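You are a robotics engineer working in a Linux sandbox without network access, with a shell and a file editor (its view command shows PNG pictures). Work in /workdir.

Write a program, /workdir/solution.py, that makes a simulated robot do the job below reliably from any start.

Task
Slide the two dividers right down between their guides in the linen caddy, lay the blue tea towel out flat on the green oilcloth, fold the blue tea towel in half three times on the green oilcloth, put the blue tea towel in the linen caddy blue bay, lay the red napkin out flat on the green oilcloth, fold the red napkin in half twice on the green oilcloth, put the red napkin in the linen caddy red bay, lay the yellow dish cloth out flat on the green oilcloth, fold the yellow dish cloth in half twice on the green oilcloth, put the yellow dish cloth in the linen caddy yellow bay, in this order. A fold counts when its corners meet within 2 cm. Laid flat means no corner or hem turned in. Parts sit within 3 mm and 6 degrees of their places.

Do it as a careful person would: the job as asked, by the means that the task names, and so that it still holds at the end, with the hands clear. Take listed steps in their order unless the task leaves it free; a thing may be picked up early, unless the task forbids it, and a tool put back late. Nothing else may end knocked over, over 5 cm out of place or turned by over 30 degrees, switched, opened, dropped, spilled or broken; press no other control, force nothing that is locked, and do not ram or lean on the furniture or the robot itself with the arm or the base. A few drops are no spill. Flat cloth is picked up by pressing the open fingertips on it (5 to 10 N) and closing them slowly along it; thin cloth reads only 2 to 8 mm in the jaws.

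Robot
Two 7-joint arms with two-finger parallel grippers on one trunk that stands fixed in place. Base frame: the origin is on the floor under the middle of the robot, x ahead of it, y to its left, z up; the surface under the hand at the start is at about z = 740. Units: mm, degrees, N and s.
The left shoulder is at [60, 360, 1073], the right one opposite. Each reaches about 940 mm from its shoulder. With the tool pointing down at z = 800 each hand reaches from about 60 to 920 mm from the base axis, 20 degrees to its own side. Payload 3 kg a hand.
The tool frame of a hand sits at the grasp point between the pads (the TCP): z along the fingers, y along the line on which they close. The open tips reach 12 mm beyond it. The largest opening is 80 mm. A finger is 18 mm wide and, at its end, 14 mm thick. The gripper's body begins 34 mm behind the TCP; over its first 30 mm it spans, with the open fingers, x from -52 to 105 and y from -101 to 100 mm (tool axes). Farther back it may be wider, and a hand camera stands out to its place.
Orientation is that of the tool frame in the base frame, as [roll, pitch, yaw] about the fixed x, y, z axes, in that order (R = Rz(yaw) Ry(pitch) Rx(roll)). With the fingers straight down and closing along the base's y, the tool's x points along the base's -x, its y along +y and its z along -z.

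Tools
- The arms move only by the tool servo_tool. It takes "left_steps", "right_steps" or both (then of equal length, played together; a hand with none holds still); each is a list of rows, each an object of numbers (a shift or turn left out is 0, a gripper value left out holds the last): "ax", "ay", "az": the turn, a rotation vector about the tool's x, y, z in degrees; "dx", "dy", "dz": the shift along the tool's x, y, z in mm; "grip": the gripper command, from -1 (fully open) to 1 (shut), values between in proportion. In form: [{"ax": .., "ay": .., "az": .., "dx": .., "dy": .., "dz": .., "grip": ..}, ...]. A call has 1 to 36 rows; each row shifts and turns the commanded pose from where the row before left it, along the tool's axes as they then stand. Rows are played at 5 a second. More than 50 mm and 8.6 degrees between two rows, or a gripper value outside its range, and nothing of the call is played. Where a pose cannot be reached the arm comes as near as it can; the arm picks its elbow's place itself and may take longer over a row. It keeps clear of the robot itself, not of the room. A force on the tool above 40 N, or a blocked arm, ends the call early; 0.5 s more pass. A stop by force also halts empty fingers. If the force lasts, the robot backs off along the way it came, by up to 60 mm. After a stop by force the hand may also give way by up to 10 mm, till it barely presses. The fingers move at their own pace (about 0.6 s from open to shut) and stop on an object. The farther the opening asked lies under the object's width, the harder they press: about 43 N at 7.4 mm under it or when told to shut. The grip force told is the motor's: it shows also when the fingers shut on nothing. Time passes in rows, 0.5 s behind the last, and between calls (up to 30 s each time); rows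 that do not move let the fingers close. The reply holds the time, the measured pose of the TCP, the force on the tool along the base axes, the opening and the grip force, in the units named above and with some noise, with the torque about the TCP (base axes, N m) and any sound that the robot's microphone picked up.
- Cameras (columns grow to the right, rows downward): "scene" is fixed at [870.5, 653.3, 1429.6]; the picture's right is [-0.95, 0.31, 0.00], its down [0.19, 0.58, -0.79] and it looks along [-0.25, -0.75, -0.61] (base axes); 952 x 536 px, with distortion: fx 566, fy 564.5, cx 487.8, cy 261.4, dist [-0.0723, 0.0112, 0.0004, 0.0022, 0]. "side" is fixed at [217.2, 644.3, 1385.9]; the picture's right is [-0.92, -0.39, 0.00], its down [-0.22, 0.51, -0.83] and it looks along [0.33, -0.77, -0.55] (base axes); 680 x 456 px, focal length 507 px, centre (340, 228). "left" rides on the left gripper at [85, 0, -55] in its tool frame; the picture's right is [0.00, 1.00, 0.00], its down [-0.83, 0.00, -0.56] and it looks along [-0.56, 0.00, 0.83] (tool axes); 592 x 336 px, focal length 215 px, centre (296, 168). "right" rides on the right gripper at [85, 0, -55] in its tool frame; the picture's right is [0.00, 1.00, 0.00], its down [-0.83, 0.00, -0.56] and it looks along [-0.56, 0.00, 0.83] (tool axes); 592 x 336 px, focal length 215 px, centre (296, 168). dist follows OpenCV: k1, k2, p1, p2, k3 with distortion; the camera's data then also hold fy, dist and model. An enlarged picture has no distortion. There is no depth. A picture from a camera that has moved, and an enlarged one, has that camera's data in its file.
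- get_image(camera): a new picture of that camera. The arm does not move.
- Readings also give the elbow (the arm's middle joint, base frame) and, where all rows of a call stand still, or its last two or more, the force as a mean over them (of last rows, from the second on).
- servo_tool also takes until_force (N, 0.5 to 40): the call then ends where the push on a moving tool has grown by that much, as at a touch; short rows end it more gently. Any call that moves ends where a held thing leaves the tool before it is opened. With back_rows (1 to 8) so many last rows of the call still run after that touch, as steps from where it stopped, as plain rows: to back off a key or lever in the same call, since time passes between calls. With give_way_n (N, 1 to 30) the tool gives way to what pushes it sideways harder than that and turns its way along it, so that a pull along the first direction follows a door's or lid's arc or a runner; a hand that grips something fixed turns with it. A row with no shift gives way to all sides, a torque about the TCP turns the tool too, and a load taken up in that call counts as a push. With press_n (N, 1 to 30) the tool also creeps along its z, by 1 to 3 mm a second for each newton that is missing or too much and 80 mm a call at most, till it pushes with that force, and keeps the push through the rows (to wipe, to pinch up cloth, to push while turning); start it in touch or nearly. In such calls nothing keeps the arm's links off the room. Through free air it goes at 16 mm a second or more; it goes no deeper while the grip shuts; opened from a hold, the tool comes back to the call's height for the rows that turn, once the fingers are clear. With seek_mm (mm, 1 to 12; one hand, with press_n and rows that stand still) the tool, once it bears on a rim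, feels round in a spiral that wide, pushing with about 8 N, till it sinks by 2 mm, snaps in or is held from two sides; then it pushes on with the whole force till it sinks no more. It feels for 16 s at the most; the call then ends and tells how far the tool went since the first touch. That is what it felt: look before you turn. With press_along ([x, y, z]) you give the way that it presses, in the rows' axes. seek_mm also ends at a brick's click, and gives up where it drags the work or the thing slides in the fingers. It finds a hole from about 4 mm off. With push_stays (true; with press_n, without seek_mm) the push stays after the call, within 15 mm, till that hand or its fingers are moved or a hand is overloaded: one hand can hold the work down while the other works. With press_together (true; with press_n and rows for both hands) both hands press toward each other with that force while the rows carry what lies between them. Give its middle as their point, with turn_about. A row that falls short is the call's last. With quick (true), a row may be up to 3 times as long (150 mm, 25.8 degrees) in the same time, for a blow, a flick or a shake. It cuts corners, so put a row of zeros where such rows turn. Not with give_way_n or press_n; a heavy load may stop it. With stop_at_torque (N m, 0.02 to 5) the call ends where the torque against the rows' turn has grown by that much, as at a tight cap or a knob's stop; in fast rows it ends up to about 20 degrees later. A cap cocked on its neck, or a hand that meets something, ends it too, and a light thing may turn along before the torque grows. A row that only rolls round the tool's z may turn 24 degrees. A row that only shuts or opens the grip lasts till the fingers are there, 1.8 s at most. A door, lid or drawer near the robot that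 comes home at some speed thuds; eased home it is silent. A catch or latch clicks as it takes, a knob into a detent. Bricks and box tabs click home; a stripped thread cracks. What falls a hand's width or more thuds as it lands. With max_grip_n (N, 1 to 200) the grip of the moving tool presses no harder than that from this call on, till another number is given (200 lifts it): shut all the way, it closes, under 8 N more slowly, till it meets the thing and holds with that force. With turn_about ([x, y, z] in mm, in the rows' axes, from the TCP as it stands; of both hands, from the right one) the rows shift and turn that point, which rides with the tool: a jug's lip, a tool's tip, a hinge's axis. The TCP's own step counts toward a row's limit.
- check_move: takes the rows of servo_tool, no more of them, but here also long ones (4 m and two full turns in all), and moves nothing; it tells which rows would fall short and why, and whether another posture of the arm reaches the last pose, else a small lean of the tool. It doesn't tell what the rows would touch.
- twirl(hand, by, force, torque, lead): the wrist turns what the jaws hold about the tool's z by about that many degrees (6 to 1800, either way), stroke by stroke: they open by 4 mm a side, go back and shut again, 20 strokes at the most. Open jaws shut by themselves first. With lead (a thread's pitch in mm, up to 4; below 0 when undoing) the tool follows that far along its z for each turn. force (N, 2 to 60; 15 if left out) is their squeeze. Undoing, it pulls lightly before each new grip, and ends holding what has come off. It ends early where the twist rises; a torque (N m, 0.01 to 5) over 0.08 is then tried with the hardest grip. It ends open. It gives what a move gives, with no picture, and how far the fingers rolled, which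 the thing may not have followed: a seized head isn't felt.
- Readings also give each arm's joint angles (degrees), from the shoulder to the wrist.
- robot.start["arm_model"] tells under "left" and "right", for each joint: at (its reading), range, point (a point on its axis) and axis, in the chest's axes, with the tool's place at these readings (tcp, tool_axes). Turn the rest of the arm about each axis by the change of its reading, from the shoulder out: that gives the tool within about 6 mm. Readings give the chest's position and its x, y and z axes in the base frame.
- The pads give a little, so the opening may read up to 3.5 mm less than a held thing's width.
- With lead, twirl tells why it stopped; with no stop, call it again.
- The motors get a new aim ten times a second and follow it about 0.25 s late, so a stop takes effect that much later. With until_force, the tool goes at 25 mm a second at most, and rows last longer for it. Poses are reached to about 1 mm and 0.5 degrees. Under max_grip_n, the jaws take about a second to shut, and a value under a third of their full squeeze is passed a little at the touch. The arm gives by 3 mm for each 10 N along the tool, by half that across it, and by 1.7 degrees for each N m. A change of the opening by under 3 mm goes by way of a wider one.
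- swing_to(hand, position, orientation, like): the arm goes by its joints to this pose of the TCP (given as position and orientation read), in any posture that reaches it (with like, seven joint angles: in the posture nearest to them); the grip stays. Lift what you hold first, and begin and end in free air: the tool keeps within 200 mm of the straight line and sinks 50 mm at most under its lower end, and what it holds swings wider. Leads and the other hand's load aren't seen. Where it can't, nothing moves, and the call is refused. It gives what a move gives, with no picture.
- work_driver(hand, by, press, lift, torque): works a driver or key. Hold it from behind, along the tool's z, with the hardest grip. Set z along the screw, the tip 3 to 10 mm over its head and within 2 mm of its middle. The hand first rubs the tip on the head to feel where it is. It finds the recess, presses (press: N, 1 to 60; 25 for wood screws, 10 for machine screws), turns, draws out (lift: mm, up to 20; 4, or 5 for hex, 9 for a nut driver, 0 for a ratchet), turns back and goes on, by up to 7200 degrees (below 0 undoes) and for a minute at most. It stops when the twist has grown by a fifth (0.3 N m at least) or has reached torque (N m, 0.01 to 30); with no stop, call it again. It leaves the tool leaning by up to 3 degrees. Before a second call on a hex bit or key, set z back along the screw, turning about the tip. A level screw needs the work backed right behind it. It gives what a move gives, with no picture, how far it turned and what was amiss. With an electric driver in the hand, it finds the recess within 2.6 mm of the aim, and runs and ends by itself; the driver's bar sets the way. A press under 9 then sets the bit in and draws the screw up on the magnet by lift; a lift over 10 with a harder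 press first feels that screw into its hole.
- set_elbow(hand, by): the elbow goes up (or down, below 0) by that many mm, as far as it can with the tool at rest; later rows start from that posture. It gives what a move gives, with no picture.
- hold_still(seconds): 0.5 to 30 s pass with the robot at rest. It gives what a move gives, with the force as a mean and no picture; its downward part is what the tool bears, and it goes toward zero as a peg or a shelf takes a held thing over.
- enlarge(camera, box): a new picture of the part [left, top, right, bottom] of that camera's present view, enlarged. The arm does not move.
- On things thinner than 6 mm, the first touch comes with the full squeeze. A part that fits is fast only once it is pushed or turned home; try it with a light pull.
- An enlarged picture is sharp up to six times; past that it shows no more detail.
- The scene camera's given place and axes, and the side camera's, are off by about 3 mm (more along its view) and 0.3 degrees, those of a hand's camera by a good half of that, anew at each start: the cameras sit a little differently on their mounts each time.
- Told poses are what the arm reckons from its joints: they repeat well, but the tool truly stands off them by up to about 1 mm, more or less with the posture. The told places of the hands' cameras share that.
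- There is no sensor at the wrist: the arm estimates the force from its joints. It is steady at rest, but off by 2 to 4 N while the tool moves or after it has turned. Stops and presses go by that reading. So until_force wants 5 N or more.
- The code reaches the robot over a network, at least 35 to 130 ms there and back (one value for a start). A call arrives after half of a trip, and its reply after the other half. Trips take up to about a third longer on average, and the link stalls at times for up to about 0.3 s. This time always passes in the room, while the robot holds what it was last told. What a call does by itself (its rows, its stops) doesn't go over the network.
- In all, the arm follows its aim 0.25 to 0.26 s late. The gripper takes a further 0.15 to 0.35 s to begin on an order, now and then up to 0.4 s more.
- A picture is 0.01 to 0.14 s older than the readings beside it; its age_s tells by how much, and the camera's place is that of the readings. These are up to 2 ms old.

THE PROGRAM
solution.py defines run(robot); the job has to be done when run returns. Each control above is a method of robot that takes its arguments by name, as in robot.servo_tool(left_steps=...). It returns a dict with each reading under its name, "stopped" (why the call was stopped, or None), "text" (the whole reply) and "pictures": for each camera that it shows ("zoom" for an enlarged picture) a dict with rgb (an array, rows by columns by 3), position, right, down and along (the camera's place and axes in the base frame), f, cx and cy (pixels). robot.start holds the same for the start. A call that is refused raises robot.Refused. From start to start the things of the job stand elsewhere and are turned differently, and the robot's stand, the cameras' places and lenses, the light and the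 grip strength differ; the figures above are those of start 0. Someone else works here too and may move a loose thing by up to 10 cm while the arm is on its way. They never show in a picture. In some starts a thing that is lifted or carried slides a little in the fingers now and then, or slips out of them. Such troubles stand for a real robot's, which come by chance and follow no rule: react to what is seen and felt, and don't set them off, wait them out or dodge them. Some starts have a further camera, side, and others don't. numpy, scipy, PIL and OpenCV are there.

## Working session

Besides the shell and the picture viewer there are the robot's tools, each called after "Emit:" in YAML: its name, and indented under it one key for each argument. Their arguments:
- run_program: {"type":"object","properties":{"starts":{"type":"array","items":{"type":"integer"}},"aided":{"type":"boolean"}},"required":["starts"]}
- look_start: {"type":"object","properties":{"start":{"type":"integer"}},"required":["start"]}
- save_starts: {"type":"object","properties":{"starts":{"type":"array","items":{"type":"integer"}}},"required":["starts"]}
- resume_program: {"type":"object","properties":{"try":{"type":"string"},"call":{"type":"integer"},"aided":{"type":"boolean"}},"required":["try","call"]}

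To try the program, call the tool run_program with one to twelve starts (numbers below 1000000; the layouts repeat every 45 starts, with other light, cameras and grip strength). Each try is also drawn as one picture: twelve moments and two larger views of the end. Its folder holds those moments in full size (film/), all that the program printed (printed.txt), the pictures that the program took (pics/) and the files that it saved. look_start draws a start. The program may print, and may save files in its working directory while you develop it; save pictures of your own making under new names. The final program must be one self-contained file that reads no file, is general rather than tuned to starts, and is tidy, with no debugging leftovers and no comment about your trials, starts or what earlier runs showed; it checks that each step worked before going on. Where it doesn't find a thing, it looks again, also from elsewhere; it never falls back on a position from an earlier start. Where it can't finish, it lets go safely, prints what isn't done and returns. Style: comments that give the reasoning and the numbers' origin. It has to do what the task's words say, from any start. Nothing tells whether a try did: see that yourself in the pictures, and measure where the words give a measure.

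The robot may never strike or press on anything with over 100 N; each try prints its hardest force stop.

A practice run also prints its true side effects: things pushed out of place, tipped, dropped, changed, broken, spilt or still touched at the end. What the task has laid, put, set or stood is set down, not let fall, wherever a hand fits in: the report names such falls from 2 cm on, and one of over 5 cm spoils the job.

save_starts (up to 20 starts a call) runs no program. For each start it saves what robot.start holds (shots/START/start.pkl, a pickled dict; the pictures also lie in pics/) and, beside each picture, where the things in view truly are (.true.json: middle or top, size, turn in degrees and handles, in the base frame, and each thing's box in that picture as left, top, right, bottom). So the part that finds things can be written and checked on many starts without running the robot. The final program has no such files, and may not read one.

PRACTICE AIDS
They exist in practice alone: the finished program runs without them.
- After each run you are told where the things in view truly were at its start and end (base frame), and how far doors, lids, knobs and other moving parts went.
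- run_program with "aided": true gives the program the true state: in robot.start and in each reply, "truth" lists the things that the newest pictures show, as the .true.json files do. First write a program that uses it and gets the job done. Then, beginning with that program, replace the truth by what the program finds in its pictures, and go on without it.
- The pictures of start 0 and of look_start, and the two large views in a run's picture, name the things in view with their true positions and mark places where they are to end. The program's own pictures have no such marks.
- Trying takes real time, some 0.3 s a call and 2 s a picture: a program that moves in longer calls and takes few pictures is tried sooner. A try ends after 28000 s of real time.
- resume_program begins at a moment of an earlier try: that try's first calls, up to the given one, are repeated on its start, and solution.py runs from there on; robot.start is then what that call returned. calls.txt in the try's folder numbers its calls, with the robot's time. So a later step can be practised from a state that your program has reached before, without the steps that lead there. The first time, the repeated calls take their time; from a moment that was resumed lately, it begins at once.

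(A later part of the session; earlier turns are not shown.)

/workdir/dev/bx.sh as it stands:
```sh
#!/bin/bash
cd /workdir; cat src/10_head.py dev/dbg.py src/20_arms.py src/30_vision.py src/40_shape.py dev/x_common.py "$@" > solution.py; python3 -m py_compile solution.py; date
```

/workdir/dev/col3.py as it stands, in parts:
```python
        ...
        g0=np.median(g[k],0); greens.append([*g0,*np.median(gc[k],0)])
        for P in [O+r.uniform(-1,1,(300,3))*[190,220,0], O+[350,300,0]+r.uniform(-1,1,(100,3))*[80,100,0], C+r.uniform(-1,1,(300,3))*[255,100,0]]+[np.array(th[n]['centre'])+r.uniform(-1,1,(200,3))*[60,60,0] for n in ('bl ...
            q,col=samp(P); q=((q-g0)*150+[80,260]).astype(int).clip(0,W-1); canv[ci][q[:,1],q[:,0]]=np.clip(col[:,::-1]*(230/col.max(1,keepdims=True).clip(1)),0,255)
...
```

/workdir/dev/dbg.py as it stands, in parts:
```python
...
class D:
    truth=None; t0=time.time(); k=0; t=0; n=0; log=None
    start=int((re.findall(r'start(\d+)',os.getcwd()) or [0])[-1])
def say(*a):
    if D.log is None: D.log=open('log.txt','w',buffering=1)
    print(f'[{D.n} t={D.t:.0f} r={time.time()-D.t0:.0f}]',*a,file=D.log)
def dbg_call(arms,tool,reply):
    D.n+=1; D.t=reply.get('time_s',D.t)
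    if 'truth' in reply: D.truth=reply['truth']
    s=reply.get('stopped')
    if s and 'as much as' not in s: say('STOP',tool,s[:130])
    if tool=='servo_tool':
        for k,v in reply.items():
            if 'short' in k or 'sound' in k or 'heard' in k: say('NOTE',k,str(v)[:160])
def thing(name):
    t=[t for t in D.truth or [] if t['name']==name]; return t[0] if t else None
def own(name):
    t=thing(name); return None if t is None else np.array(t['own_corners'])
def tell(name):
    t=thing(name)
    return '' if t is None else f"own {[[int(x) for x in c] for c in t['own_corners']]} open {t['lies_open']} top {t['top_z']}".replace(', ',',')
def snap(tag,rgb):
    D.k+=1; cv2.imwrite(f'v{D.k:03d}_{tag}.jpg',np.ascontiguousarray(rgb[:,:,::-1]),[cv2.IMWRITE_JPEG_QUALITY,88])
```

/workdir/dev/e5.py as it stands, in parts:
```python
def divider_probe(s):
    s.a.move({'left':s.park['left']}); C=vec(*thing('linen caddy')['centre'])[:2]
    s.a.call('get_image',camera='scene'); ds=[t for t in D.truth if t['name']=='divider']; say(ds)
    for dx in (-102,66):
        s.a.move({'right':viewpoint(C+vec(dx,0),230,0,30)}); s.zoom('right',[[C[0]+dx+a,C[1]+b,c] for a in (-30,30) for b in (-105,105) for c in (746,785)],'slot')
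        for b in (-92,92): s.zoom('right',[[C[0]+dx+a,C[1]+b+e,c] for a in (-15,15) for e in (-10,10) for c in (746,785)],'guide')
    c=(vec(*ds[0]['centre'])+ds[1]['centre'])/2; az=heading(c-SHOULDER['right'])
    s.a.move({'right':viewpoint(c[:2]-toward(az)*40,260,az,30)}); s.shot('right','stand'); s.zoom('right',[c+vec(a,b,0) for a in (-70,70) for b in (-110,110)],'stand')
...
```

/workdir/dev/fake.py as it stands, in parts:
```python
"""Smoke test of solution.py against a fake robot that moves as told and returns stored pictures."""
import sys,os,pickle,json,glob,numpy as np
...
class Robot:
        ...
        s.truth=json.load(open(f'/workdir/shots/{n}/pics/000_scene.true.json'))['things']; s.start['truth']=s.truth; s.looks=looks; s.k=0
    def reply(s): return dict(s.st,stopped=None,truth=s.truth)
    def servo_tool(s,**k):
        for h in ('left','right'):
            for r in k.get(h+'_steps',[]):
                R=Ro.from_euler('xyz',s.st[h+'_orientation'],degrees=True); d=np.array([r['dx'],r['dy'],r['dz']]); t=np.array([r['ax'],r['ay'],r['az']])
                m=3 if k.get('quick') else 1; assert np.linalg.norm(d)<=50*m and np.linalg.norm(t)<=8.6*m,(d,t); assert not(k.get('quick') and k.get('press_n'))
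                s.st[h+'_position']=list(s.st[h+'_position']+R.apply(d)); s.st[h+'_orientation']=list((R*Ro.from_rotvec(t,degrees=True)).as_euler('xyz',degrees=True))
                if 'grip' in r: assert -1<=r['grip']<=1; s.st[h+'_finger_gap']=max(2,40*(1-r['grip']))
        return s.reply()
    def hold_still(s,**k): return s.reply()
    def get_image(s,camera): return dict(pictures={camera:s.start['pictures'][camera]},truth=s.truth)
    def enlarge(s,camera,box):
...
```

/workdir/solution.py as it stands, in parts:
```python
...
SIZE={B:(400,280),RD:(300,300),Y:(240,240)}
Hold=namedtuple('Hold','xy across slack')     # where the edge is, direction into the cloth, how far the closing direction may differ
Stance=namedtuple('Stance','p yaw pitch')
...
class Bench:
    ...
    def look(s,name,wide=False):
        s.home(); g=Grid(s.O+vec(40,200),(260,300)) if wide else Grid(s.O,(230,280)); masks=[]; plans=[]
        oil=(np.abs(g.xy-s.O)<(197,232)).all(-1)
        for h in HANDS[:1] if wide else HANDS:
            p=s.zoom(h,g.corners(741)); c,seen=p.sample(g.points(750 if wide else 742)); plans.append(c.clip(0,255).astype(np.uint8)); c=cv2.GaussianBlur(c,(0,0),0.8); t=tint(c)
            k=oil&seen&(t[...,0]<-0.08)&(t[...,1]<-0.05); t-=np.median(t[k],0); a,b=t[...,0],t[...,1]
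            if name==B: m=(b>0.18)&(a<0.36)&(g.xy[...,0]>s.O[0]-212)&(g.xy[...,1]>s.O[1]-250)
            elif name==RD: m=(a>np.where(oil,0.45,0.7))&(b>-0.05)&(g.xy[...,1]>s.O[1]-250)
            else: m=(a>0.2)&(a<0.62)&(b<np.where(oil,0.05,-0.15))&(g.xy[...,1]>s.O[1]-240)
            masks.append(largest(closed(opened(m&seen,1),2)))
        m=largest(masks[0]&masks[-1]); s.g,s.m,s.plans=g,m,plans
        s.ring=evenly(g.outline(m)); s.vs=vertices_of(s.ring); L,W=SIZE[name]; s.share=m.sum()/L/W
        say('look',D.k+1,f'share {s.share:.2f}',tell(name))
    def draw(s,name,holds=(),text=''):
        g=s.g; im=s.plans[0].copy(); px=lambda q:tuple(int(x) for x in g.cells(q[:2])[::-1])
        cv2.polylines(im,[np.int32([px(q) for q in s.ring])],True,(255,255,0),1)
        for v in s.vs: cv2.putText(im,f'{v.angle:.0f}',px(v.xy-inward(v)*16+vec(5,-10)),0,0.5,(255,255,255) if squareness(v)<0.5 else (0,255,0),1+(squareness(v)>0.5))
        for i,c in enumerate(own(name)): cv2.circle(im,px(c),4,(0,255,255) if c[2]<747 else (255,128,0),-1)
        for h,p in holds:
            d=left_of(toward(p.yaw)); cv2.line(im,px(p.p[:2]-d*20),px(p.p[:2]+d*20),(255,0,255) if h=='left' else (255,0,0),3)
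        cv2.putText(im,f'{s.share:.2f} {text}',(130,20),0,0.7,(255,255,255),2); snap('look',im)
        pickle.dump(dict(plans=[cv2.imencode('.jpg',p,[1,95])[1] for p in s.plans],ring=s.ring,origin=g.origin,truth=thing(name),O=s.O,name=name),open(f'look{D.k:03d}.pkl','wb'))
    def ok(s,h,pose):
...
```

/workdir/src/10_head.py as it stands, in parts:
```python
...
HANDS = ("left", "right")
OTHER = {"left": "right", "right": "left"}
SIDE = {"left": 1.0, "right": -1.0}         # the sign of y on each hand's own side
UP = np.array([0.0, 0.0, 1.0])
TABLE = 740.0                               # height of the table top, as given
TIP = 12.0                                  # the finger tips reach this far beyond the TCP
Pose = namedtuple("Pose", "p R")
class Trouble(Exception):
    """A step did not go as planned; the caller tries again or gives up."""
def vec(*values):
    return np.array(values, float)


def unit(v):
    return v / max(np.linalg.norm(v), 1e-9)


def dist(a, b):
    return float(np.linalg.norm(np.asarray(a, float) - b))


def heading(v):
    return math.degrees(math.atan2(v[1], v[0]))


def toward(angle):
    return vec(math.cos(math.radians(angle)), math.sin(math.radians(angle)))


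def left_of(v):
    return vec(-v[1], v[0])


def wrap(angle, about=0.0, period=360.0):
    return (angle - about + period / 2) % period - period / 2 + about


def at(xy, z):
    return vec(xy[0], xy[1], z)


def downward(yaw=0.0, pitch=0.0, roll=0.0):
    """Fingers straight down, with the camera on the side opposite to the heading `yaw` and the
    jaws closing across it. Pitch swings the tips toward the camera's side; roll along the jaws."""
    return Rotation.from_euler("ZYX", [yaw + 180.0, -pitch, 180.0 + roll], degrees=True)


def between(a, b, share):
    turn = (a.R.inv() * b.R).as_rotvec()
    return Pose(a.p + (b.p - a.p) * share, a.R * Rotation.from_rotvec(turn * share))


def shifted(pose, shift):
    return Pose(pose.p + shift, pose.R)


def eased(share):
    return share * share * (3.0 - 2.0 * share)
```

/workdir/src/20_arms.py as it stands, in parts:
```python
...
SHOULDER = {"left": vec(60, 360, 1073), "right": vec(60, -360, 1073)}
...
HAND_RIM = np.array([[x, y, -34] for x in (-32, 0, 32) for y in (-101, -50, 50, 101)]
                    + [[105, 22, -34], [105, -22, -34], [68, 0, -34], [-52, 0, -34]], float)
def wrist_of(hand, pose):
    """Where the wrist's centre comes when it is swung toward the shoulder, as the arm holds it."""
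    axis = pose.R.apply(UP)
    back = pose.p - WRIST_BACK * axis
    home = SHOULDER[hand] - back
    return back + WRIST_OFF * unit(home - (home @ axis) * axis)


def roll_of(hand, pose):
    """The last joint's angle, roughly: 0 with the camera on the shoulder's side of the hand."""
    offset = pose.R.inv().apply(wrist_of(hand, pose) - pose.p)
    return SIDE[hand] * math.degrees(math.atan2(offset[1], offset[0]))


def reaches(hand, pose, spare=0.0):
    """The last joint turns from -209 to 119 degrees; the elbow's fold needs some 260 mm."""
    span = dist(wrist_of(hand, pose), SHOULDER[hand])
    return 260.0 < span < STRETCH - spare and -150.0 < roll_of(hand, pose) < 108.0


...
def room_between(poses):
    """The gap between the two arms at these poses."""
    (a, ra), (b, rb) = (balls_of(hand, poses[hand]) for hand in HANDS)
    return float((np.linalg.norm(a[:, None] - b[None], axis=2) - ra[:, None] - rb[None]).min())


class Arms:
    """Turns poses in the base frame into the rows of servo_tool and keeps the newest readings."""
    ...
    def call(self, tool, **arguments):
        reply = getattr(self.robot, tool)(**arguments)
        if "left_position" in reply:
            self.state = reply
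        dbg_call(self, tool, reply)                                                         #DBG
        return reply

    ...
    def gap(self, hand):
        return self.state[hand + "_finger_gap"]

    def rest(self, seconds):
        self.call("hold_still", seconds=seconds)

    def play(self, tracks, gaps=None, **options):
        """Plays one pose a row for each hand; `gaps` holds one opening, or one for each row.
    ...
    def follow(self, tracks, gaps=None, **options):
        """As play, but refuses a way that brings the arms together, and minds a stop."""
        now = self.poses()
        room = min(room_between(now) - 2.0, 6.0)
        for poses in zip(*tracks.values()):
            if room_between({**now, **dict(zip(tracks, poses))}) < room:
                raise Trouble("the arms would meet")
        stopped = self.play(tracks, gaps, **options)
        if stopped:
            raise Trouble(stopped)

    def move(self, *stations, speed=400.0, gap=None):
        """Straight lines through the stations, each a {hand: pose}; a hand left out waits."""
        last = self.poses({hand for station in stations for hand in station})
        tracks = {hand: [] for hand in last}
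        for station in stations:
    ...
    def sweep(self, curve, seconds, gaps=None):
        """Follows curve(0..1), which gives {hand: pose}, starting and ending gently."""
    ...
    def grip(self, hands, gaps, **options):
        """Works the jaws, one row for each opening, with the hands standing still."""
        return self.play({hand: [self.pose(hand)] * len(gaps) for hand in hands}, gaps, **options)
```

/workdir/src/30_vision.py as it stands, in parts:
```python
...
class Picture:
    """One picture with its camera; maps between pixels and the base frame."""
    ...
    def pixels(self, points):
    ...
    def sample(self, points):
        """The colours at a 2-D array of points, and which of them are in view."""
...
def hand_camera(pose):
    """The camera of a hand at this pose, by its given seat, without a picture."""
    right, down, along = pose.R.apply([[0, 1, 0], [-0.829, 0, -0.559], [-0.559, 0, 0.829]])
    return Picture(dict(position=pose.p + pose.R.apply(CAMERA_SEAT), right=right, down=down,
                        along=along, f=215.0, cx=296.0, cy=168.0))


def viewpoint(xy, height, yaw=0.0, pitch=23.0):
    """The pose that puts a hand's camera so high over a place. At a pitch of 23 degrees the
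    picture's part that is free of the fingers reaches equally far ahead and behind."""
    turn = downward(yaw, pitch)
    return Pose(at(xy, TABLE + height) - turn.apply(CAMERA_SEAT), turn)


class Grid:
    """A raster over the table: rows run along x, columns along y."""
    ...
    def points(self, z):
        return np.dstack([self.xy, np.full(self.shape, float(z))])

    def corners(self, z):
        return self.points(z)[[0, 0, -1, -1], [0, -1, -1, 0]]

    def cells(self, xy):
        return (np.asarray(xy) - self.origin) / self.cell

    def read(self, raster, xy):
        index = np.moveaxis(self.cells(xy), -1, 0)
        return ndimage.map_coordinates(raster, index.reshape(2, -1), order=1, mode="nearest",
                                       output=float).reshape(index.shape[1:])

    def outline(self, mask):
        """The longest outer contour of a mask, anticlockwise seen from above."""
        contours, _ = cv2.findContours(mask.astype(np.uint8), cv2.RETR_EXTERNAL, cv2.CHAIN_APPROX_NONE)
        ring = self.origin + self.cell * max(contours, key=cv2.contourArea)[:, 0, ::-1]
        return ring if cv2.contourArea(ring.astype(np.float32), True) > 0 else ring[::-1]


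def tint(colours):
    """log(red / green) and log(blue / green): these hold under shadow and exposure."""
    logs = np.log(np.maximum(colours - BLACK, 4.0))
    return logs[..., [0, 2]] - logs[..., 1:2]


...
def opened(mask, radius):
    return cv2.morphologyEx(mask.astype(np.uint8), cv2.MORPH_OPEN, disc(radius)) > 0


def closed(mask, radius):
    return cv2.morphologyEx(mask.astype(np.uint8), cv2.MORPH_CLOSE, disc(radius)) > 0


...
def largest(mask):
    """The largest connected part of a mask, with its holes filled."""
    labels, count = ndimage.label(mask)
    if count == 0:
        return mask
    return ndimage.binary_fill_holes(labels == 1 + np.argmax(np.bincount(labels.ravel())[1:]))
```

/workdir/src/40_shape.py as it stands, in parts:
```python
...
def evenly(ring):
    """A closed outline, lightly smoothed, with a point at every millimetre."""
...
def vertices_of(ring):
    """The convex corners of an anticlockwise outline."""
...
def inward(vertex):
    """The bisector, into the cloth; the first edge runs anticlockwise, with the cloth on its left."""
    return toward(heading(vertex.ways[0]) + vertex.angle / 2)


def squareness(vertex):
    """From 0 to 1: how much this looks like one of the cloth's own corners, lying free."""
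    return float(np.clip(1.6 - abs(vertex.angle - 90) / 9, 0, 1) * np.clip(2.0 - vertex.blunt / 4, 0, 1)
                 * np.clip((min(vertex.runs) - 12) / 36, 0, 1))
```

View /workdir/view/a.png

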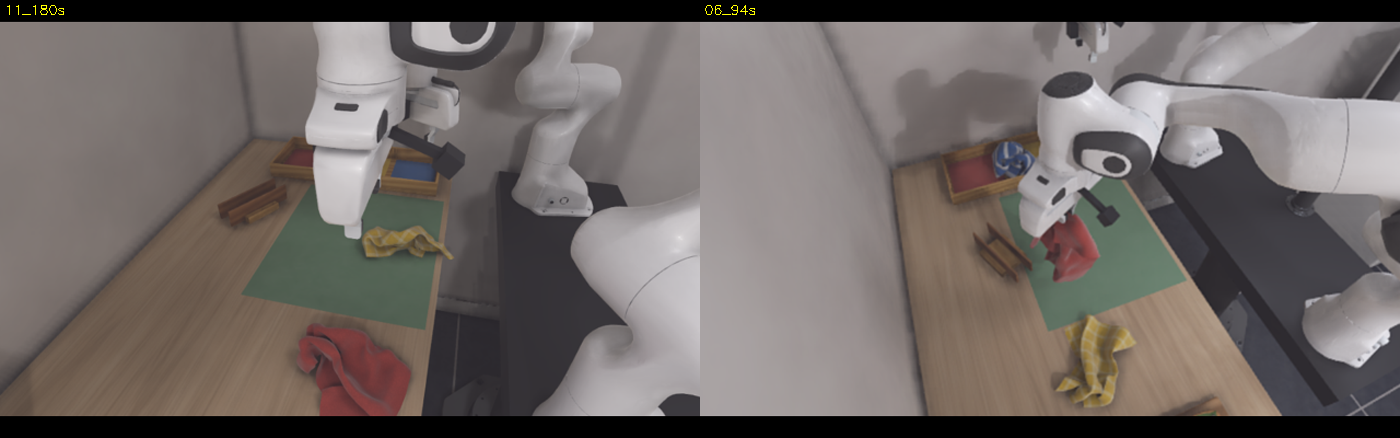

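```bash
cd /workdir
python3 - <<'EOF'
p='src/10_head.py'; s=open(p).read()
s=s.replace('''def eased(share):''','''class Stance(namedtuple("Stance", "spot yaw pitch")):
    """A pose with the fingers down, in numbers that can be blended without losing whole turns."""

    @property
    def pose(self):
        return Pose(self.spot, downward(self.yaw, self.pitch))

    def moved(self, shift):
        return self._replace(spot=self.spot + shift)

    def blend(self, other, share):
        return Stance(*[a + (b - a) * share for a, b in zip(self, other)])


def poses_of(stances):
    return {hand: stance.pose for hand, stance in stances.items()}


def eased(share):''')
open(p,'w').write(s)
p='src/20_arms.py'; s=open(p).read()
s=s.replace('''        if stopped:
            raise Trouble(stopped)

''','''        if stopped:
            raise Trouble(stopped)
        if any(dist(self.pose(hand).p, track[-1].p) > 15 for hand, track in tracks.items()):
            say('SHORT', self.state['text'][:200], self.state['left_joint angles'], self.state['right_joint angles'])   #DBG
            raise Trouble("an arm fell short")

''')
s=s.rstrip('\n')+'''

    def raise_elbow(self, hand):
        """Turns of the hand swing the elbow aside bit by bit, toward the wall or the other arm.
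        With the third and fifth joints at zero it stands on top again."""
        joints = list(self.state[hand + "_joint angles"])
        if abs(joints[2]) > 20:
            pose = self.pose(hand)
            joints[0], joints[2], joints[4] = -heading(wrist_of(hand, pose) - SHOULDER[hand]), 0.0, 0.0
            self.call("swing_to", hand=hand, position=list(map(float, pose.p)), like=joints,
                      orientation=self.state[hand + "_orientation"])
            say('elbow', hand, self.state[hand + '_joint angles'])                           #DBG


'''
open(p,'w').write(s)
EOF
cat > dev/x_common.py <<'EOF'

import pickle, traceback
B,RD,Y='blue tea towel','red napkin','yellow dish cloth'
SIZE={B:(418,298),RD:(300,300),Y:(258,258)}
Hold=namedtuple('Hold','xy across slack')     # where the edge is, direction into the cloth, how far the closing direction may differ
def rec(kind,**k):
    with open('rec.jsonl','a') as f: f.write(json.dumps(dict(kind=kind,call=D.n,pic=D.k,**k),default=lambda x:np.asarray(x).tolist())+'\n')
class Bench:
    def __init__(s,robot):
        s.a=Arms(robot); D.truth=robot.start.get('truth')
        if not D.truth or 'left_position' not in robot.start or not thing('linen caddy'): s.a.rest(0.5); s.a.call('get_image',camera='scene')
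        s.O=(vec(*thing('linen caddy')['centre'])+vec(-83,355,0))[:2]
        s.O=vec(wrap(471-s.O[0],0,50),wrap(-140-s.O[1],0,50))+s.O
        s.ready={h:viewpoint(s.O+vec(0,SIDE[h]*190),450) for h in HANDS}
        s.park={h:viewpoint(s.O+vec(-30,SIDE[h]*(380 if h=='left' else 320)),480) for h in HANDS}
        s.rng=np.random.default_rng(D.start+D.seed); s.opt={}; s.stuck=0
    def pick(s,key,*values):
        s.opt[key]=values[s.rng.integers(len(values))]; return s.opt[key]
    def zoom(s,h,points,tag=None):
        u=hand_camera(s.a.pose(h)).pixels(points); lo=np.clip(u.min(0),0,(590,334)); hi=np.clip(u.max(0),2,(592,336))
        d=s.a.call('enlarge',camera=h,box=[int(x) for x in (*lo,*hi)])['pictures']['zoom']
        if tag: snap(tag,d['rgb'])
        p=Picture(d); p.data=d; return p
    def shot(s,cam,tag): snap(tag,s.a.call('get_image',camera=cam)['pictures'][cam]['rgb'])
    def home(s):
        now=s.a.poses()
        if any(dist(now[h].p,s.ready[h].p)>5 or s.a.gap(h)<75 for h in HANDS):
            if any(now[h].p[2]<820 for h in HANDS): s.a.move({h:Pose(at(p.p,max(p.p[2],850)),p.R) for h,p in now.items()},speed=500)
            s.a.move(s.ready,gap=80,speed=600)
        for h in HANDS: s.a.raise_elbow(h)
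    def look(s,name,wide=False):
        if wide: s.a.move({'left':viewpoint(s.O+vec(20 if name==Y else -60,330),450,0,18)},gap=80); g=Grid(s.O+vec(40,260),(260,250))
        else: s.home(); g=Grid(s.O,(230,280))
        masks=[]; plans=[]; others=[]; oil=(np.abs(g.xy-s.O)<(197,232)).all(-1)
        for h in HANDS[:1] if wide else HANDS:
            p=s.zoom(h,g.corners(741)); c,seen=p.sample(g.points(750 if wide else 742)); plans.append(c.clip(0,255).astype(np.uint8)); c=cv2.GaussianBlur(c,(0,0),0.8); t=tint(c)
            k=oil&seen&(t[...,0]<-0.08)&(t[...,1]<-0.05); t-=np.median(t[k],0); a,b=t[...,0],t[...,1]
            ms={B:(b>0.18)&(a<0.36)&(g.xy[...,0]>s.O[0]-212)&(g.xy[...,1]>s.O[1]-250),RD:(a>np.where(oil,0.45,0.7))&(b>-0.05)&(g.xy[...,1]>s.O[1]-250),
                Y:(a>0.2)&(a<0.62)&(b<np.where(oil,0.05,-0.15))&(g.xy[...,1]>s.O[1]-240)}
            masks.append(largest(closed(opened(ms[name]&seen,1),2)))
            if not others: others=[opened(ms[n]&seen&~masks[0],3) for n in ms if n!=name]
        m=largest(masks[0]&masks[-1]); s.g,s.m,s.plans=g,m,plans
        s.free=ndimage.distance_transform_edt(~(others[0]|others[1]|(g.xy[...,1]<s.O[1]-252)|(g.xy[...,0]<s.O[0]-222)))
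        s.ring=evenly(g.outline(m)); s.vs=vertices_of(s.ring); L,W=SIZE[name]; s.share=m.sum()/L/W
        say('look',D.k+1,f'share {s.share:.2f}',tell(name))
    def draw(s,name,holds=(),text=''):
        g=s.g; im=s.plans[0].copy(); px=lambda q:tuple(int(x) for x in g.cells(q[:2])[::-1])
        cv2.polylines(im,[np.int32([px(q) for q in s.ring])],True,(255,255,0),1)
        for v in s.vs: cv2.putText(im,f'{v.angle:.0f}',px(v.xy-inward(v)*16+vec(5,-10)),0,0.5,(255,255,255) if squareness(v)<0.5 else (0,255,0),1+(squareness(v)>0.5))
        for i,c in enumerate(own(name)): cv2.circle(im,px(c),4,(0,255,255) if c[2]<747 else (255,128,0),-1)
        for h,p in holds:
            d=left_of(toward(p.yaw)); cv2.line(im,px(p.spot[:2]-d*20),px(p.spot[:2]+d*20),(255,0,255) if h=='left' else (255,0,0),3)
        cv2.putText(im,f'{s.share:.2f} {text}',(130,22),0,0.8,(255,255,255),2); snap('look',im)
        pickle.dump(dict(plans=[cv2.imencode('.jpg',p,[1,95])[1] for p in s.plans],ring=s.ring,origin=g.origin,truth=thing(name),O=s.O,name=name),open(f'look{D.k:03d}.pkl','wb'))
    def ok(s,h,pose):
        rim=pose.p+pose.R.apply(HAND_RIM)
        return reaches(h,pose) and not ((rim[:,1]<s.O[1]-246)&(rim[:,2]<798)).any() and rim[:,2].min()>755
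    def grasps(s,h,hold,inset=16):
        out=[]; az=heading(hold.xy-SHOULDER[h][:2]); c=hold.xy+hold.across*inset
        for off in (0,20,-20,40,-40,60,-60):
            if abs(off)>hold.slack: continue
            d=toward(heading(hold.across)+off)
            if s.g.read(s.free,c+np.outer((-28,0,28),d)).min()<14: continue
            for q in (90,-90):
                yaw=wrap(heading(d)+q,az-SIDE[h]*20)
                for pitch in (0,10,-10,20):
                    st=Stance(at(c,TABLE+TIP+2),yaw,pitch); p=st.pose; r=roll_of(h,p)
                    if -135<r<105 and s.ok(h,p) and reaches(h,shifted(p,UP*90)):
                        out.append((abs(off)/25+abs(r+30)/90+abs(pitch)/12,st,d)); break
        return sorted(out,key=lambda o:o[0])
    def shut(s,st,ways,gap,press):
        """closes slowly with the inner finger standing still"""
        hands=list(st); s.a.grip(hands,[gap,gap],press_n=press); p=s.a.poses(hands); z0=[p[h].p[2] for h in hands]
        gaps=[gap-x for x in (3.5,7,10.5,14,18,22,27,33)]+[0,0]
        s.a.play({h:[shifted(p[h],at(ways[h]*(gap-g)/2,0)) for g in gaps] for h in hands},gaps,press_n=press)
        say('pinch',[f"{h[0]} z{z-752:.1f}>{s.a.pose(h).p[2]-752:.1f} F{s.a.state[h+'_ft_force'][2]:.0f} g{s.a.gap(h)}" for h,z in zip(hands,z0)])
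    def pinch(s,st,ways,gap=44,press=7):
        s.a.move(poses_of({h:x.moved(UP*90) for h,x in st.items()}),gap=gap,speed=600)
        s.a.move(poses_of({h:x.moved(UP*6) for h,x in st.items()}),speed=250)
        s.shut(st,ways,gap,press); first=[s.a.gap(h) for h in st]
        miss={h:x.moved(at(ways[h]*8,0)) for h,x in st.items() if s.a.gap(h)<0.9}
        if miss:
            s.a.move({h:shifted(s.a.pose(h),UP*25) for h in miss},poses_of({h:x.moved(UP*25) for h,x in miss.items()}),speed=120,gap=gap+10)
            s.a.move(poses_of({h:x.moved(UP*6) for h,x in miss.items()}),speed=150); s.shut(miss,ways,gap+10,press+2)
        rec('pinch',first=first,last=[s.a.gap(h) for h in st])
        if min(s.a.gap(h) for h in st)<0.9: raise Trouble('MISS')
        return {h:x._replace(spot=s.a.pose(h).p) for h,x in st.items()}
    def stances(s,curve,seconds): s.a.sweep(lambda t:poses_of(curve(t)),seconds)
    def go(s,a,b,seconds): s.stances(lambda t:{h:a[h].blend(b[h],t) for h in a},seconds)
    def stash_blue(s):
        c=vec(*thing(B)['centre']); s.a.move({'left':s.park['left']}); s.pinch({'right':Stance(at(c,756),0,0)},{'right':vec(0,0)},80)
        s.a.move({'right':Pose(at(c,1100),downward(0))},{'right':Pose(at(s.O+vec(-90,-350),1100),downward(0))},{'right':Pose(at(s.O+vec(-90,-350),840),downward(0))}); s.a.grip(['right'],[80]); s.home()
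    # ---- choosing
    def pairs(s,name):
        L,W=SIZE[name]; out=[]; vs=s.vs; diag=s.pick('diag',0,1)
        def corner(v,slack=60): return Hold(v.xy,inward(v),slack)
        def on_hem(v,k,along):
            n=left_of(v.ways[k])*(1,-1)[k]; q=v.xy+v.ways[k]*along
            return Hold(s.ring[np.linalg.norm(s.ring-q,axis=1).argmin()],n,20)
        for u,v in itertools.permutations(vs,2):
            d=dist(u.xy,v.xy)
            if d<150: continue
            l=unit(v.xy-u.xy); su,sv=squareness(u),squareness(v); al=u.ways[0]@l>0.95 and v.ways[1]@-l>0.95
            side=min((L,W),key=lambda x:abs(x-d))
            if al and min(su,sv)>0.3 and abs(d-side)<0.07*side:
                out.append((10+2*su*sv+d/100,'A',corner(u,45) if diag else on_hem(u,0,13),corner(v,45) if diag else on_hem(v,1,13),side))
            elif al and min(su,sv)>0.3: out.append((5+2*su*sv+d/200,'A2',corner(u),corner(v),None))
            elif u.xy[1]>v.xy[1]: out.append((1.5*(su+sv)+d/200+(180-u.angle)/200+(180-v.angle)/200-(2.5 if min(su,sv)>0.3 and d>1.15*L and L==W else 0),'D',corner(u),corner(v),None))
        for u in vs:
            if squareness(u)>0.4:
                for k in (0,1):
                    if u.runs[k]>165: out.append((2.5+2*squareness(u)+u.runs[k]/130,'C',corner(u),on_hem(u,k,u.runs[k]-20),None))
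                    for v in vs:
                        if v is not u and squareness(v)>0.2 and dist(u.xy,v.xy)>1.15*W and u.runs[k]>85 and L==W: out.append((3.2+squareness(u)+squareness(v),'X',on_hem(u,k,75),corner(v),None))
        return sorted([(o[0]+s.rng.normal(0,0.25+0.7*s.stuck),*o[1:]) for o in out],key=lambda o:-o[0])
    def hang(s,st,width,x,z,twist):
        out={}
        for h in HANDS:
            p=vec(x,s.O[1]-8+SIDE[h]*width/2,z); yaw=SIDE[h]*np.clip(SIDE[h]*(st[h].yaw+twist),-138,-25 if width>215 else -65)
            out[h]=Stance(p,yaw,12 if h=='right' and p[1]<s.O[1]-140 else 0)
        return out
    def plan(s,name):
        best=None
        for value,kind,a,b,side in s.pairs(name)[:20]:
            if best and value<best[0]: break
            for l,r in ((a,b),(b,a)):
                turn=wrap(90-heading(l.xy-r.xy))
                if abs(turn)>120: continue
                for c1,s1,d1 in s.grasps('left',l)[:5]:
                    for c2,s2,d2 in s.grasps('right',r)[:5]:
                        v=value-0.25*(c1+c2+abs(turn)/45)
                        if best and v<best[0]: continue
                        st={'left':s1,'right':s2}; p=poses_of(st); sh={'left':s1.moved(at(d1*22,0)),'right':s2.moved(at(d2*22,0))}
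                        if min(room_between(p),room_between(poses_of(sh)))<10 or not all(s.ok(h,x.pose) for h,x in sh.items()): continue
                        if min(room_between({h:between(s.ready[h],shifted(p[h],UP*90),t) for h in HANDS}) for t in (.4,.6,.8))<8: continue
                        hg=s.hang(st,dist(sh['left'].spot,sh['right'].spot),s.O[0]-150,1050,turn)
                        if min(room_between(poses_of(s.turned(sh,hg,t))) for t in (.2,.4,.6,.8,1))<10: continue
                        best=(v,kind,st,{'left':d1,'right':d2},turn,side)
        return best
    def turned(s,a,b,t):
        out={h:a[h].blend(b[h],t) for h in HANDS}; la,lb=a['left'].spot-a['right'].spot,b['left'].spot-b['right'].spot
        ang=heading(la)+wrap(heading(lb)-heading(la))*t; w=np.linalg.norm(la)*(1-t)+np.linalg.norm(lb)*t; mid=(out['left'].spot+out['right'].spot)/2
        return {h:out[h]._replace(spot=mid+SIDE[h]*w/2*at(toward(ang),0)) for h in HANDS}
    def spread(s,name,st,ways,turn,side):
        L,W=SIZE[name]; O=s.O; w=dist(st['left'].spot,st['right'].spot)
        body=np.sign(toward(heading(ways['left']+ways['right'])+turn)[0])      # where the cloth lies from the hands, after the turn
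        up={h:x.moved(UP*100) for h,x in st.items()}; s.go(st,up,0.8)
        depth=L+W-side-20 if side else float(np.clip(L+W-w,0.8*W,L+30)); top=TABLE+TIP+depth+25
        d=1 if not side else -body if s.pick('natural',0,1,1) else body
        def station(x,z,w):
            while not all(reaches(h,q.pose) for h,q in s.hang(st,w,x,z,turn).items()) and x>O[0]-100: x-=8
            return s.hang(st,w,x,z,turn)
        x0=O[0]-d*200; hg=station(x0,top,w-4); s.stances(lambda t:s.turned(up,hg,t),2.0)
        most=min(side+10 if side else math.hypot(L,W),415)
        if most>w:
            far={h:x.moved(vec(0,SIDE[h]*(most-w)/2,0)) for h,x in hg.items()}; n=max(2,int((most-w)/16))
            s.a.play({h:[hg[h].blend(far[h],(i+1)/n).pose for i in range(n)] for h in HANDS},until_force=6)
        now=s.a.poses(); w=dist(now['left'].p,now['right'].p)
        say('taut',round(w),[s.a.gap(h) for h in HANDS],tell(name)); s.opt['gaps']=[s.a.gap(h) for h in HANDS]; s.opt['w']=w
        if side: s.a.call('get_image',camera='left'); s.opt['hang']=own(name)-vec(hg['left'].spot[0],O[1],top) if thing(name) else None
        cur={h:hg[h]._replace(spot=now[h].p) for h in HANDS}; w-=7
        if not side: depth=float(np.clip(L+W-w-20,0.75*W,L+30)); top=TABLE+TIP+depth+25
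        hg=station(x0,top,w); s.go(cur,hg,0.6)
        mode=s.pick('release',0,1,2,3,4) if side else 0; low=(7,3,7,25,7)[mode]
        end=station(O[0]+d*(depth/2-12 if side else min(150,depth/2+20)),TABLE+TIP+low,w)
        def curve(t):
            drop=np.interp(t,(0,0.3,1),(0,42/(top-TABLE-TIP-low),1)) if side else 1-(1-t)**1.15
            return {h:Stance(at(hg[h].blend(end[h],t).spot,top+(end[h].spot[2]-top)*drop),end[h].yaw,end[h].pitch) for h in HANDS}
        s.stances(curve,2.6); fw=vec(d,0,0)
        if mode==1: s.a.follow({h:[end[h].moved(fw*g/2).pose for g in (10,20,30,40,50)] for h in HANDS},[10,20,30,40,50])
        else: s.a.grip(HANDS,[44])
        if mode in (2,4):
            a={h:x.moved(UP*-3+fw*0) for h,x in end.items()}; b={h:x.moved(fw*42) for h,x in a.items()}
            if all(reaches(h,x.pose) for h,x in b.items()):
                s.a.move(poses_of(a),poses_of(b),speed=70)
                if mode==4: s.a.grip(HANDS,[44,44],press_n=5)
            else: s.opt['release']=0
        s.opt['d']=d
    def lone(s,name,h,st):
        L,W=SIZE[name]; n=math.hypot(L,W)*0.95; O=s.O; sd=SIDE[h]; yaw=-sd*30+s.rng.uniform(-50,50)
        a=Stance(at(O+vec(90,sd*150),TABLE+n+20),yaw,0); b=Stance(at(O+vec(-110,-sd*165),TABLE+TIP+15),yaw,0)
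        up=st._replace(spot=at(st.spot,TABLE+n*0.9))
        def near(x):
            while not reaches(h,x.pose,5): x=x.moved(at(unit(SHOULDER[h]-x.spot),0)*8)
            return x
        up,a,b=near(up),near(a),near(b)
        s.go({h:st},{h:up},1.6); s.go({h:up},{h:a},1.6); s.go({h:a},{h:b},2.6); s.a.grip([h],[50])
    def single(s,name,hands=HANDS):
        opts=[]
        for v in s.vs:
            for h in hands:
                for c,st,d in s.grasps(h,Hold(v.xy,inward(v),60))[:1]: opts.append((2*squareness(v)+(180-v.angle)/90-0.3*c+s.rng.normal(0,0.2+s.stuck),h,st,d))
        _,h,st,d=max(opts,key=lambda o:o[0]); s.draw(name,[(h,st)],'single')
        s.a.move({OTHER[h]:s.park[OTHER[h]]},speed=600); s.lone(name,h,s.pinch({h:st},{h:d})[h])
    def is_flat(s,name):
        return len([v for v in s.vs if squareness(v)>0.7])==4 and s.share>0.92
    def let_go(s):
        now=s.a.poses(); held=[h for h in HANDS if 0.9<s.a.gap(h)<15 and now[h].p[2]>800]
        s.a.grip(HANDS,[60])
    def fetch(s,name):
        for k in range(4):
            try:
                s.look(name,True); s.single(name,['left']); return
            except Trouble as e: say('TROUBLE',e); s.let_go(); s.home(); s.stuck+=0.5
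    def step(s,name):
        """one action from the last look"""
        s.opt={}; before=s.share; kind='single'
        try:
            best=s.plan(name)
            if best:
                v,kind,st,ways,turn,side=best; s.draw(name,st.items(),kind); say('pair',kind,round(v,1),round(turn))
                s.spread(name,s.pinch(st,ways),ways,turn,side)
            else: s.single(name)
        except Trouble as e:
            say('TROUBLE',e); s.let_go(); kind+='!'
        s.look(name); s.stuck=0 if s.share>before+0.04 or s.share>0.9 else min(2,s.stuck+0.5)
        rec('step',name=name,action=kind,before=before,after=s.share,flat=s.is_flat(name),truth=thing(name),O=s.O,**s.opt)
    def flatten(s,name,rounds=14):
        s.stuck=0; s.look(name)
        for it in range(rounds):
            if s.is_flat(name): say('FLAT',it,'call',D.n); rec('flat',name=name,rounds=it); return True
            s.step(name)
        rec('flat',name=name,rounds=99)
        return False
def run(robot):
    try: main(Bench(robot))
    except Exception: say(traceback.format_exc())
EOF
sed -i 's/    truth=None; t0=time.time(); k=0; t=0; n=0; log=None/    truth=None; t0=time.time(); k=0; t=0; n=0; log=None; seed=0/' dev/dbg.py
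sed -i "s/    if s and 'as much as' not in s: say('STOP',tool,s\[:130\])/    if s and 'as much as' not in s: say('STOP',tool,s[:110],*[reply.get(h+k) for h in HANDS for k in ('_position','_joint angles')])/" dev/dbg.py
cat > dev/x_fold.py <<'EOF'
def rect_of(s):
    (c,(a,b),ang)=cv2.minAreaRect(s.ring.astype(np.float32)); return vec(*c),[(toward(ang),a),(toward(ang+90),b)]
def closeup(s,tag):
    lo,hi=s.ring.min(0)-15,s.ring.max(0)+15
    for h in HANDS: s.zoom(h,[[x,y,745] for x in (lo[0],hi[0]) for y in (lo[1],hi[1])],tag)
def errs(name):
    c=own(name); return [round(x) for x in sorted(dist(c[i],c[j]) for i,j in itertools.combinations(range(4),2))]
def midfold(s,name,across,layers,hands):
    """across: rough direction along which the cloth is halved"""
    s.opt={}; c,sides=rect_of(s); (u,L),(v,W)=sorted(sides,key=lambda x:-abs(x[0]@across)); u=u*np.sign(u@across); v=v*np.sign(v[1]); e0=errs(name)
    z=TABLE+TIP+2*layers+6; G=s.pick('G',*((40,50) if layers==1 else (50,65,80))); press=s.pick('press',*((7,) if layers==1 else (7,12,18,25)))
    if len(hands)==2: st={h:Stance(at(c+SIDE[h]*v*(W/2-(22 if W>350 else 14)),z),heading(-SIDE[h]*v),(12 if h=='right' and W>350 else 0)) for h in HANDS}
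    else:
        h=hands[0]; az=heading(c-SHOULDER[h][:2]); st={h:Stance(at(c,z),wrap(heading(v),az-SIDE[h]*10,180),0)}
    s.draw(name,st.items(),f'fold{layers}')
    if len(hands)==1: s.a.move({OTHER[h]:s.park[OTHER[h]]},speed=600)
    poses=poses_of(st)
    s.a.move({h:shifted(p,UP*90) for h,p in poses.items()},gap=G,speed=600); s.a.move(poses,speed=250)
    s.a.grip(hands,[G,G],press_n=press); z0=[s.a.pose(h).p[2] for h in hands]
    n=s.pick('steps',*((5,) if layers==1 else (3,5,9))); s.a.grip(hands,[G-x for x in np.linspace(4,G*0.7,n)]+[0],press_n=press)
    s.opt.update(z0=z0,z1=[s.a.pose(h).p[2] for h in hands],gaps=[s.a.gap(h) for h in hands]); say('fold pinch',s.opt)
    if min(s.opt['gaps'])<0.9: rec('fold',name=name,layers=layers,miss=1,**s.opt); s.a.grip(hands,[G],press_n=4); s.look(name); return None
    H=L/2+22
    def placed(mid,height,angle):
        Rz=Rotation.from_euler('z',angle,degrees=True)
        return {h:Stance(at(mid+Rz.apply(at(x.spot[:2]-c,0))[:2],TABLE+TIP+height),x.yaw+angle,x.pitch) for h,x in st.items()}
    s.stances(lambda t:placed(c,5+(H-5)*t,0),1.6); s.zoom(hands[0],[[c[0]+a,c[1]+b,741] for a in (-120,120) for b in (-120,120)],'up'); s.opt['up']=own(name); s.opt['upgap']=[s.a.gap(h) for h in hands]
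    turn=wrap(heading(across)-heading(u)); d=across*s.pick('d',1,-1); run=s.pick('run',60,130); end=s.O+vec(0,-8); b=end+d*(L/4-12); a=b-d*(L/2+run-20)
    s.stances(lambda t:placed(c+(a-c)*t,H,turn*t),1.4); low=3*layers+3; k=run/dist(a,b)
    s.stances(lambda t:placed(a+(b-a)*t,np.interp(t,(0,k,1),(H,H-50,low)),turn),2.4)
    s.a.grip(hands,[40+4*layers])
    s.stances(lambda t:placed(b+d*55*t,low+1,turn),1.0)
    s.look(name); c2,sides=rect_of(s); e=errs(name); say('after',e); closeup(s,'f')
    rec('fold',name=name,layers=layers,miss=0,before=e0,errs=e,size0=(L,W),size=[x[1] for x in sorted(sides,key=lambda x:-abs(x[0]@across))],fill=s.m.sum()/sides[0][1]/sides[1][1],truth=thing(name),**s.opt)
    return s.m.sum()/sides[0][1]/sides[1][1]>0.85 and abs(s.m.sum()/(L*W/2)-1)<0.2
EOF
cat > dev/x_div.py <<'EOF'
def dividers_aided(s):
    a=s.a; R='right'; a.move({'left':s.park['left']},gap=80); C=s.O+vec(83,-355); slots=[C+vec(66,0),C+vec(-102,0)]
    def divs():
        a.move({R:Pose(at(s.O+vec(70,-80),1090),downward(10,5))},gap=80,speed=600); s.zoom(R,[at(s.O+vec(x,y),760) for x in (130,420) for y in (-260,140)],'stand')
        ds=sorted([t for t in D.truth if t['name']=='divider' and t['centre'][1]>C[1]+90],key=lambda t:dist(t['centre'][:2],SHOULDER[R][:2])); rec('divs',ds=ds); return ds
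    def grasp_pose(t,z=782):
        c=vec(*t['centre'][:2]); yaw=wrap(t['yaw'],100,180)
        for lean in range(0,36,2):
            for sg in (1,-1):
                p=Pose(at(c,z),downward(yaw,0,sg*lean))
                if reaches(R,p,2) and reaches(R,shifted(p,UP*45),2): return p,lean
    def take(t):
        p,lean=grasp_pose(t); up=shifted(p,UP*130)
        while not reaches(R,up,2): up=shifted(up,vec(-5,0,0))
        a.move({R:up},gap=80,speed=600); c=vec(*t['centre']); d=at(toward(t['yaw']),0); s.zoom(R,[c+d*k*110+UP*z for k in (-1,1) for z in (-23,23)],'div'); rec('near',t=t)
        a.move({R:shifted(p,UP*40)},gap=30); a.move({R:p},speed=80); return p,lean
    for yaw,z in ((0,1050),(90,930),(-80,930)):
        a.move({R:Pose(at(C+vec(-60 if yaw==0 else -18,0),z),downward(yaw))},gap=80,speed=600); s.zoom(R,[at(C+vec(x,y),746) for x in ((-260,260) if yaw==0 else (-125,90)) for y in (-100,100)],'caddy')
    near,far=divs(); pull=0; n=toward(wrap(near['yaw']+90,180,180))
    while not reaches(R,Pose(at(vec(*far['centre'][:2])+n*pull,825),downward(wrap(far['yaw'],100,180))),2): pull+=4
    say('pull',pull)
    if pull:
        p,lean=take(near); g=14+lean*0.5; a.grip([R],[g]); a.move({R:shifted(p,at(n*(pull+6),0))},speed=60); a.move({R:shifted(a.pose(R),UP*50)},gap=30); say('lean',lean)
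    for k,slot in enumerate(slots):
        ds=divs(); t=ds[-1]; p,lean=take(t); say('divider',t['centre'],t['yaw'],lean)
        a.grip([R],[0]); say('gap',a.gap(R),a.state['right_ft_force'])
        if k==1 and pull:
            back=pull
            while not reaches(R,shifted(p,at(-n*back,45)),2): back-=3
            p=shifted(p,at(-n*back,0)); a.move({R:p},speed=60); say('back',back)
        a.move({R:shifted(p,UP*45)},speed=80); say('out',a.state['right_ft_force'])
        off=vec(s.pick('ox',0,1,-1,2,-2),s.pick('oy',0,1,-1,2,-2)); goal=Pose(at(slot+off,782),downward(90)); high=Pose(at(p.p-vec(25,0,0),900),p.R)
        a.move({R:high},{R:shifted(goal,UP*110)},{R:shifted(goal,UP*48)},speed=300)
        stop=a.play({R:[shifted(goal,UP*z) for z in range(44,-5,-4)]},until_force=9); z1=a.pose(R).p[2]; say('down',off,a.pose(R).p,a.state['right_ft_force'],a.state['right_moment'])
        if z1>786:
            r=a.call('servo_tool',right_steps=[{'dz':0.0}]*3,press_n=12,seek_mm=4); say('seek',r['text'][:260].split('time_s')[0],a.pose(R).p)
        z2=a.pose(R).p[2]; a.grip([R],[30]); a.move({R:shifted(a.pose(R),UP*130)}); s.zoom(R,[at(slot+vec(x,y),z) for x in (-40,40) for y in (-100,100) for z in (746,792)],'in')
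        t=min([t for t in D.truth if t['name']=='divider'],key=lambda t:dist(t['centre'][:2],slot)); rec('insert',off=off,z1=z1,z2=z2,t=t,slot=slot,caddy=thing('linen caddy'),lean=lean,pull=pull)
    a.move({R:s.park[R]})
EOF
cat > dev/e10.py <<'EOF'
def main(s):
    name=[B,RD,Y][D.start%3]; O0=vec(521,-90)
    s.a.move({h:viewpoint(O0+vec(-10,SIDE[h]*190),500) for h in HANDS},gap=80)
    for h in HANDS: s.shot(h,'survey')
    try: dividers_aided(s)
    except Exception: say(traceback.format_exc()[-300:]); s.let_go()
    s.home()
    if name!=B: s.stash_blue(); s.fetch(name)
    while D.t<800:
        if not s.flatten(name): continue
        for k in range(3):
            s.step(name)
            if not s.is_flat(name): break
        if not s.is_flat(name): continue
        c,sides=rect_of(s)
        if name==B and abs(max(sides,key=lambda x:x[1])[0][1])<0.8: continue
        try:
            for layers,across,hands in [(1,vec(1,0),HANDS),(2,vec(0,1),['right']),(4,vec(0,1),['right'])][:3 if name==B else 2]:
                for attempt in range(3):
                    good=midfold(s,name,across,layers,hands)
                    if good is not None: break
                if not good: break
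        except Trouble as e: say('TROUBLE',e); s.let_go()
EOF
dev/bx.sh dev/x_fold.py dev/x_div.py dev/e10.py
python3 - <<'EOF'
p='dev/fake.py'; s=open(p).read()
s=s.replace("    def hold_still","    def swing_to(s,**k): return s.reply()\n    def hold_still").replace("def reply(s): return dict(s.st,stopped=None,truth=s.truth)","def reply(s):\n        s.st['time_s']+=2; return dict(s.st,stopped=None,truth=s.truth,text='')").replace("r['dx'],r['dy'],r['dz']","r.get('dx',0),r.get('dy',0),r['dz']").replace("r['ax'],r['ay'],r['az']","r.get('ax',0),r.get('ay',0),r.get('az',0)")
open(p,'w').write(s)
EOF
rm -rf /tmp/fk_*; python3 dev/fake.py 0 4; grep -c TROUBLE /tmp/fk_start0/log.txt; grep -v 'look\|pinch\|taut\|pair' /tmp/fk_start0/log.txt | cut -c1-150| head -24;  python3 dev/fake.py 1 5; python3 dev/fake.py 2 5
```

```text
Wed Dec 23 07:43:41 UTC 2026
[600 t=1002 r=10] taut 411 [2, 2] own [[541,-188,742],[501,-84,741],[529,46,741],[687,-107,746]] open 0.26 top 808.0
[607 t=1012 r=10] look 55 share 0.02 own [[541,-188,742],[501,-84,741],[529,46,741],[687,-107,746]] open 0.26 top 808.0
[612 t=1022 r=11] pinch ['l z8.0>8.0 F0 g2']
[620 t=1034 r=11] look 56 share 0.05 own [[541,-188,742],[501,-84,741],[529,46,741],[687,-107,746]] open 0.26 top 808.0

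0
[12 t=12 r=0] pull 60
[19 t=24 r=0] lean 4
[25 t=32 r=0] divider [888.0, -179.0, 769.0] 127.0 22
[26 t=34 r=0] gap 2 [0.0, 0.0, 0.0]
[27 t=36 r=0] out [0.0, 0.0, 0.0]
[29 t=40 r=0] down [-2.  2.] [ 718. -443.  778.] [0.0, 0.0, 0.0] [0.0, 0.0, 0.0]
[38 t=52 r=0] divider [888.0, -179.0, 769.0] 127.0 22
[39 t=54 r=0] gap 2 [0.0, 0.0, 0.0]
[40 t=56 r=0] back 9
[41 t=58 r=0] out [0.0, 0.0, 0.0]
[43 t=62 r=0] down [-1.  1.] [ 551. -444.  778.] [0.0, 0.0, 0.0] [0.0, 0.0, 0.0]
[641 t=1080 r=9] look 55 share 0.37 own [[453,243,741],[533,317,744],[490,445,748],[357,273,741]] open 0.29 top 804.0
[641 t=1080 r=9] pair D 2.8 18
[645 t=1088 r=9] pinch ['l z8.0>8.0 F0 g2', 'r z8.0>8.0 F0 g2']
[648 t=1094 r=9] taut 411 [2, 2] own [[453,243,741],[533,317,744],[490,445,748],[357,273,741]] open 0.29 top 804.0
[655 t=1104 r=9] look 56 share 0.28 own [[453,243,741],[533,317,744],[490,445,748],[357,273,741]] open 0.29 top 804.0

[649 t=1094 r=8] look 56 share 0.26 own [[835,309,748],[780,308,742],[731,193,744],[767,137,750]] open 0.29 top 795.0
[649 t=1094 r=8] pair D 2.2 -30
[653 t=1102 r=8] pinch ['l z8.0>8.0 F0 g2', 'r z8.0>8.0 F0 g2']
[656 t=1108 r=8] taut 361 [2, 2] own [[835,309,748],[780,308,742],[731,193,744],[767,137,750]] open 0.29 top 795.0
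[663 t=1118 r=8] look 57 share 0.26 own [[835,309,748],[780,308,742],[731,193,744],[767,137,750]] open 0.29 top 795.0
```

```bash
cd /workdir; tail -20 solution.py | head -5; ls runs | tail -2
```

```text
    for h in HANDS: s.shot(h,'survey')
    try: dividers_aided(s)
    except Exception: say(traceback.format_exc()[-300:]); s.let_go()
    s.home()
    if name!=B: s.stash_blue(); s.fetch(name)
014_start2
015_start0
```

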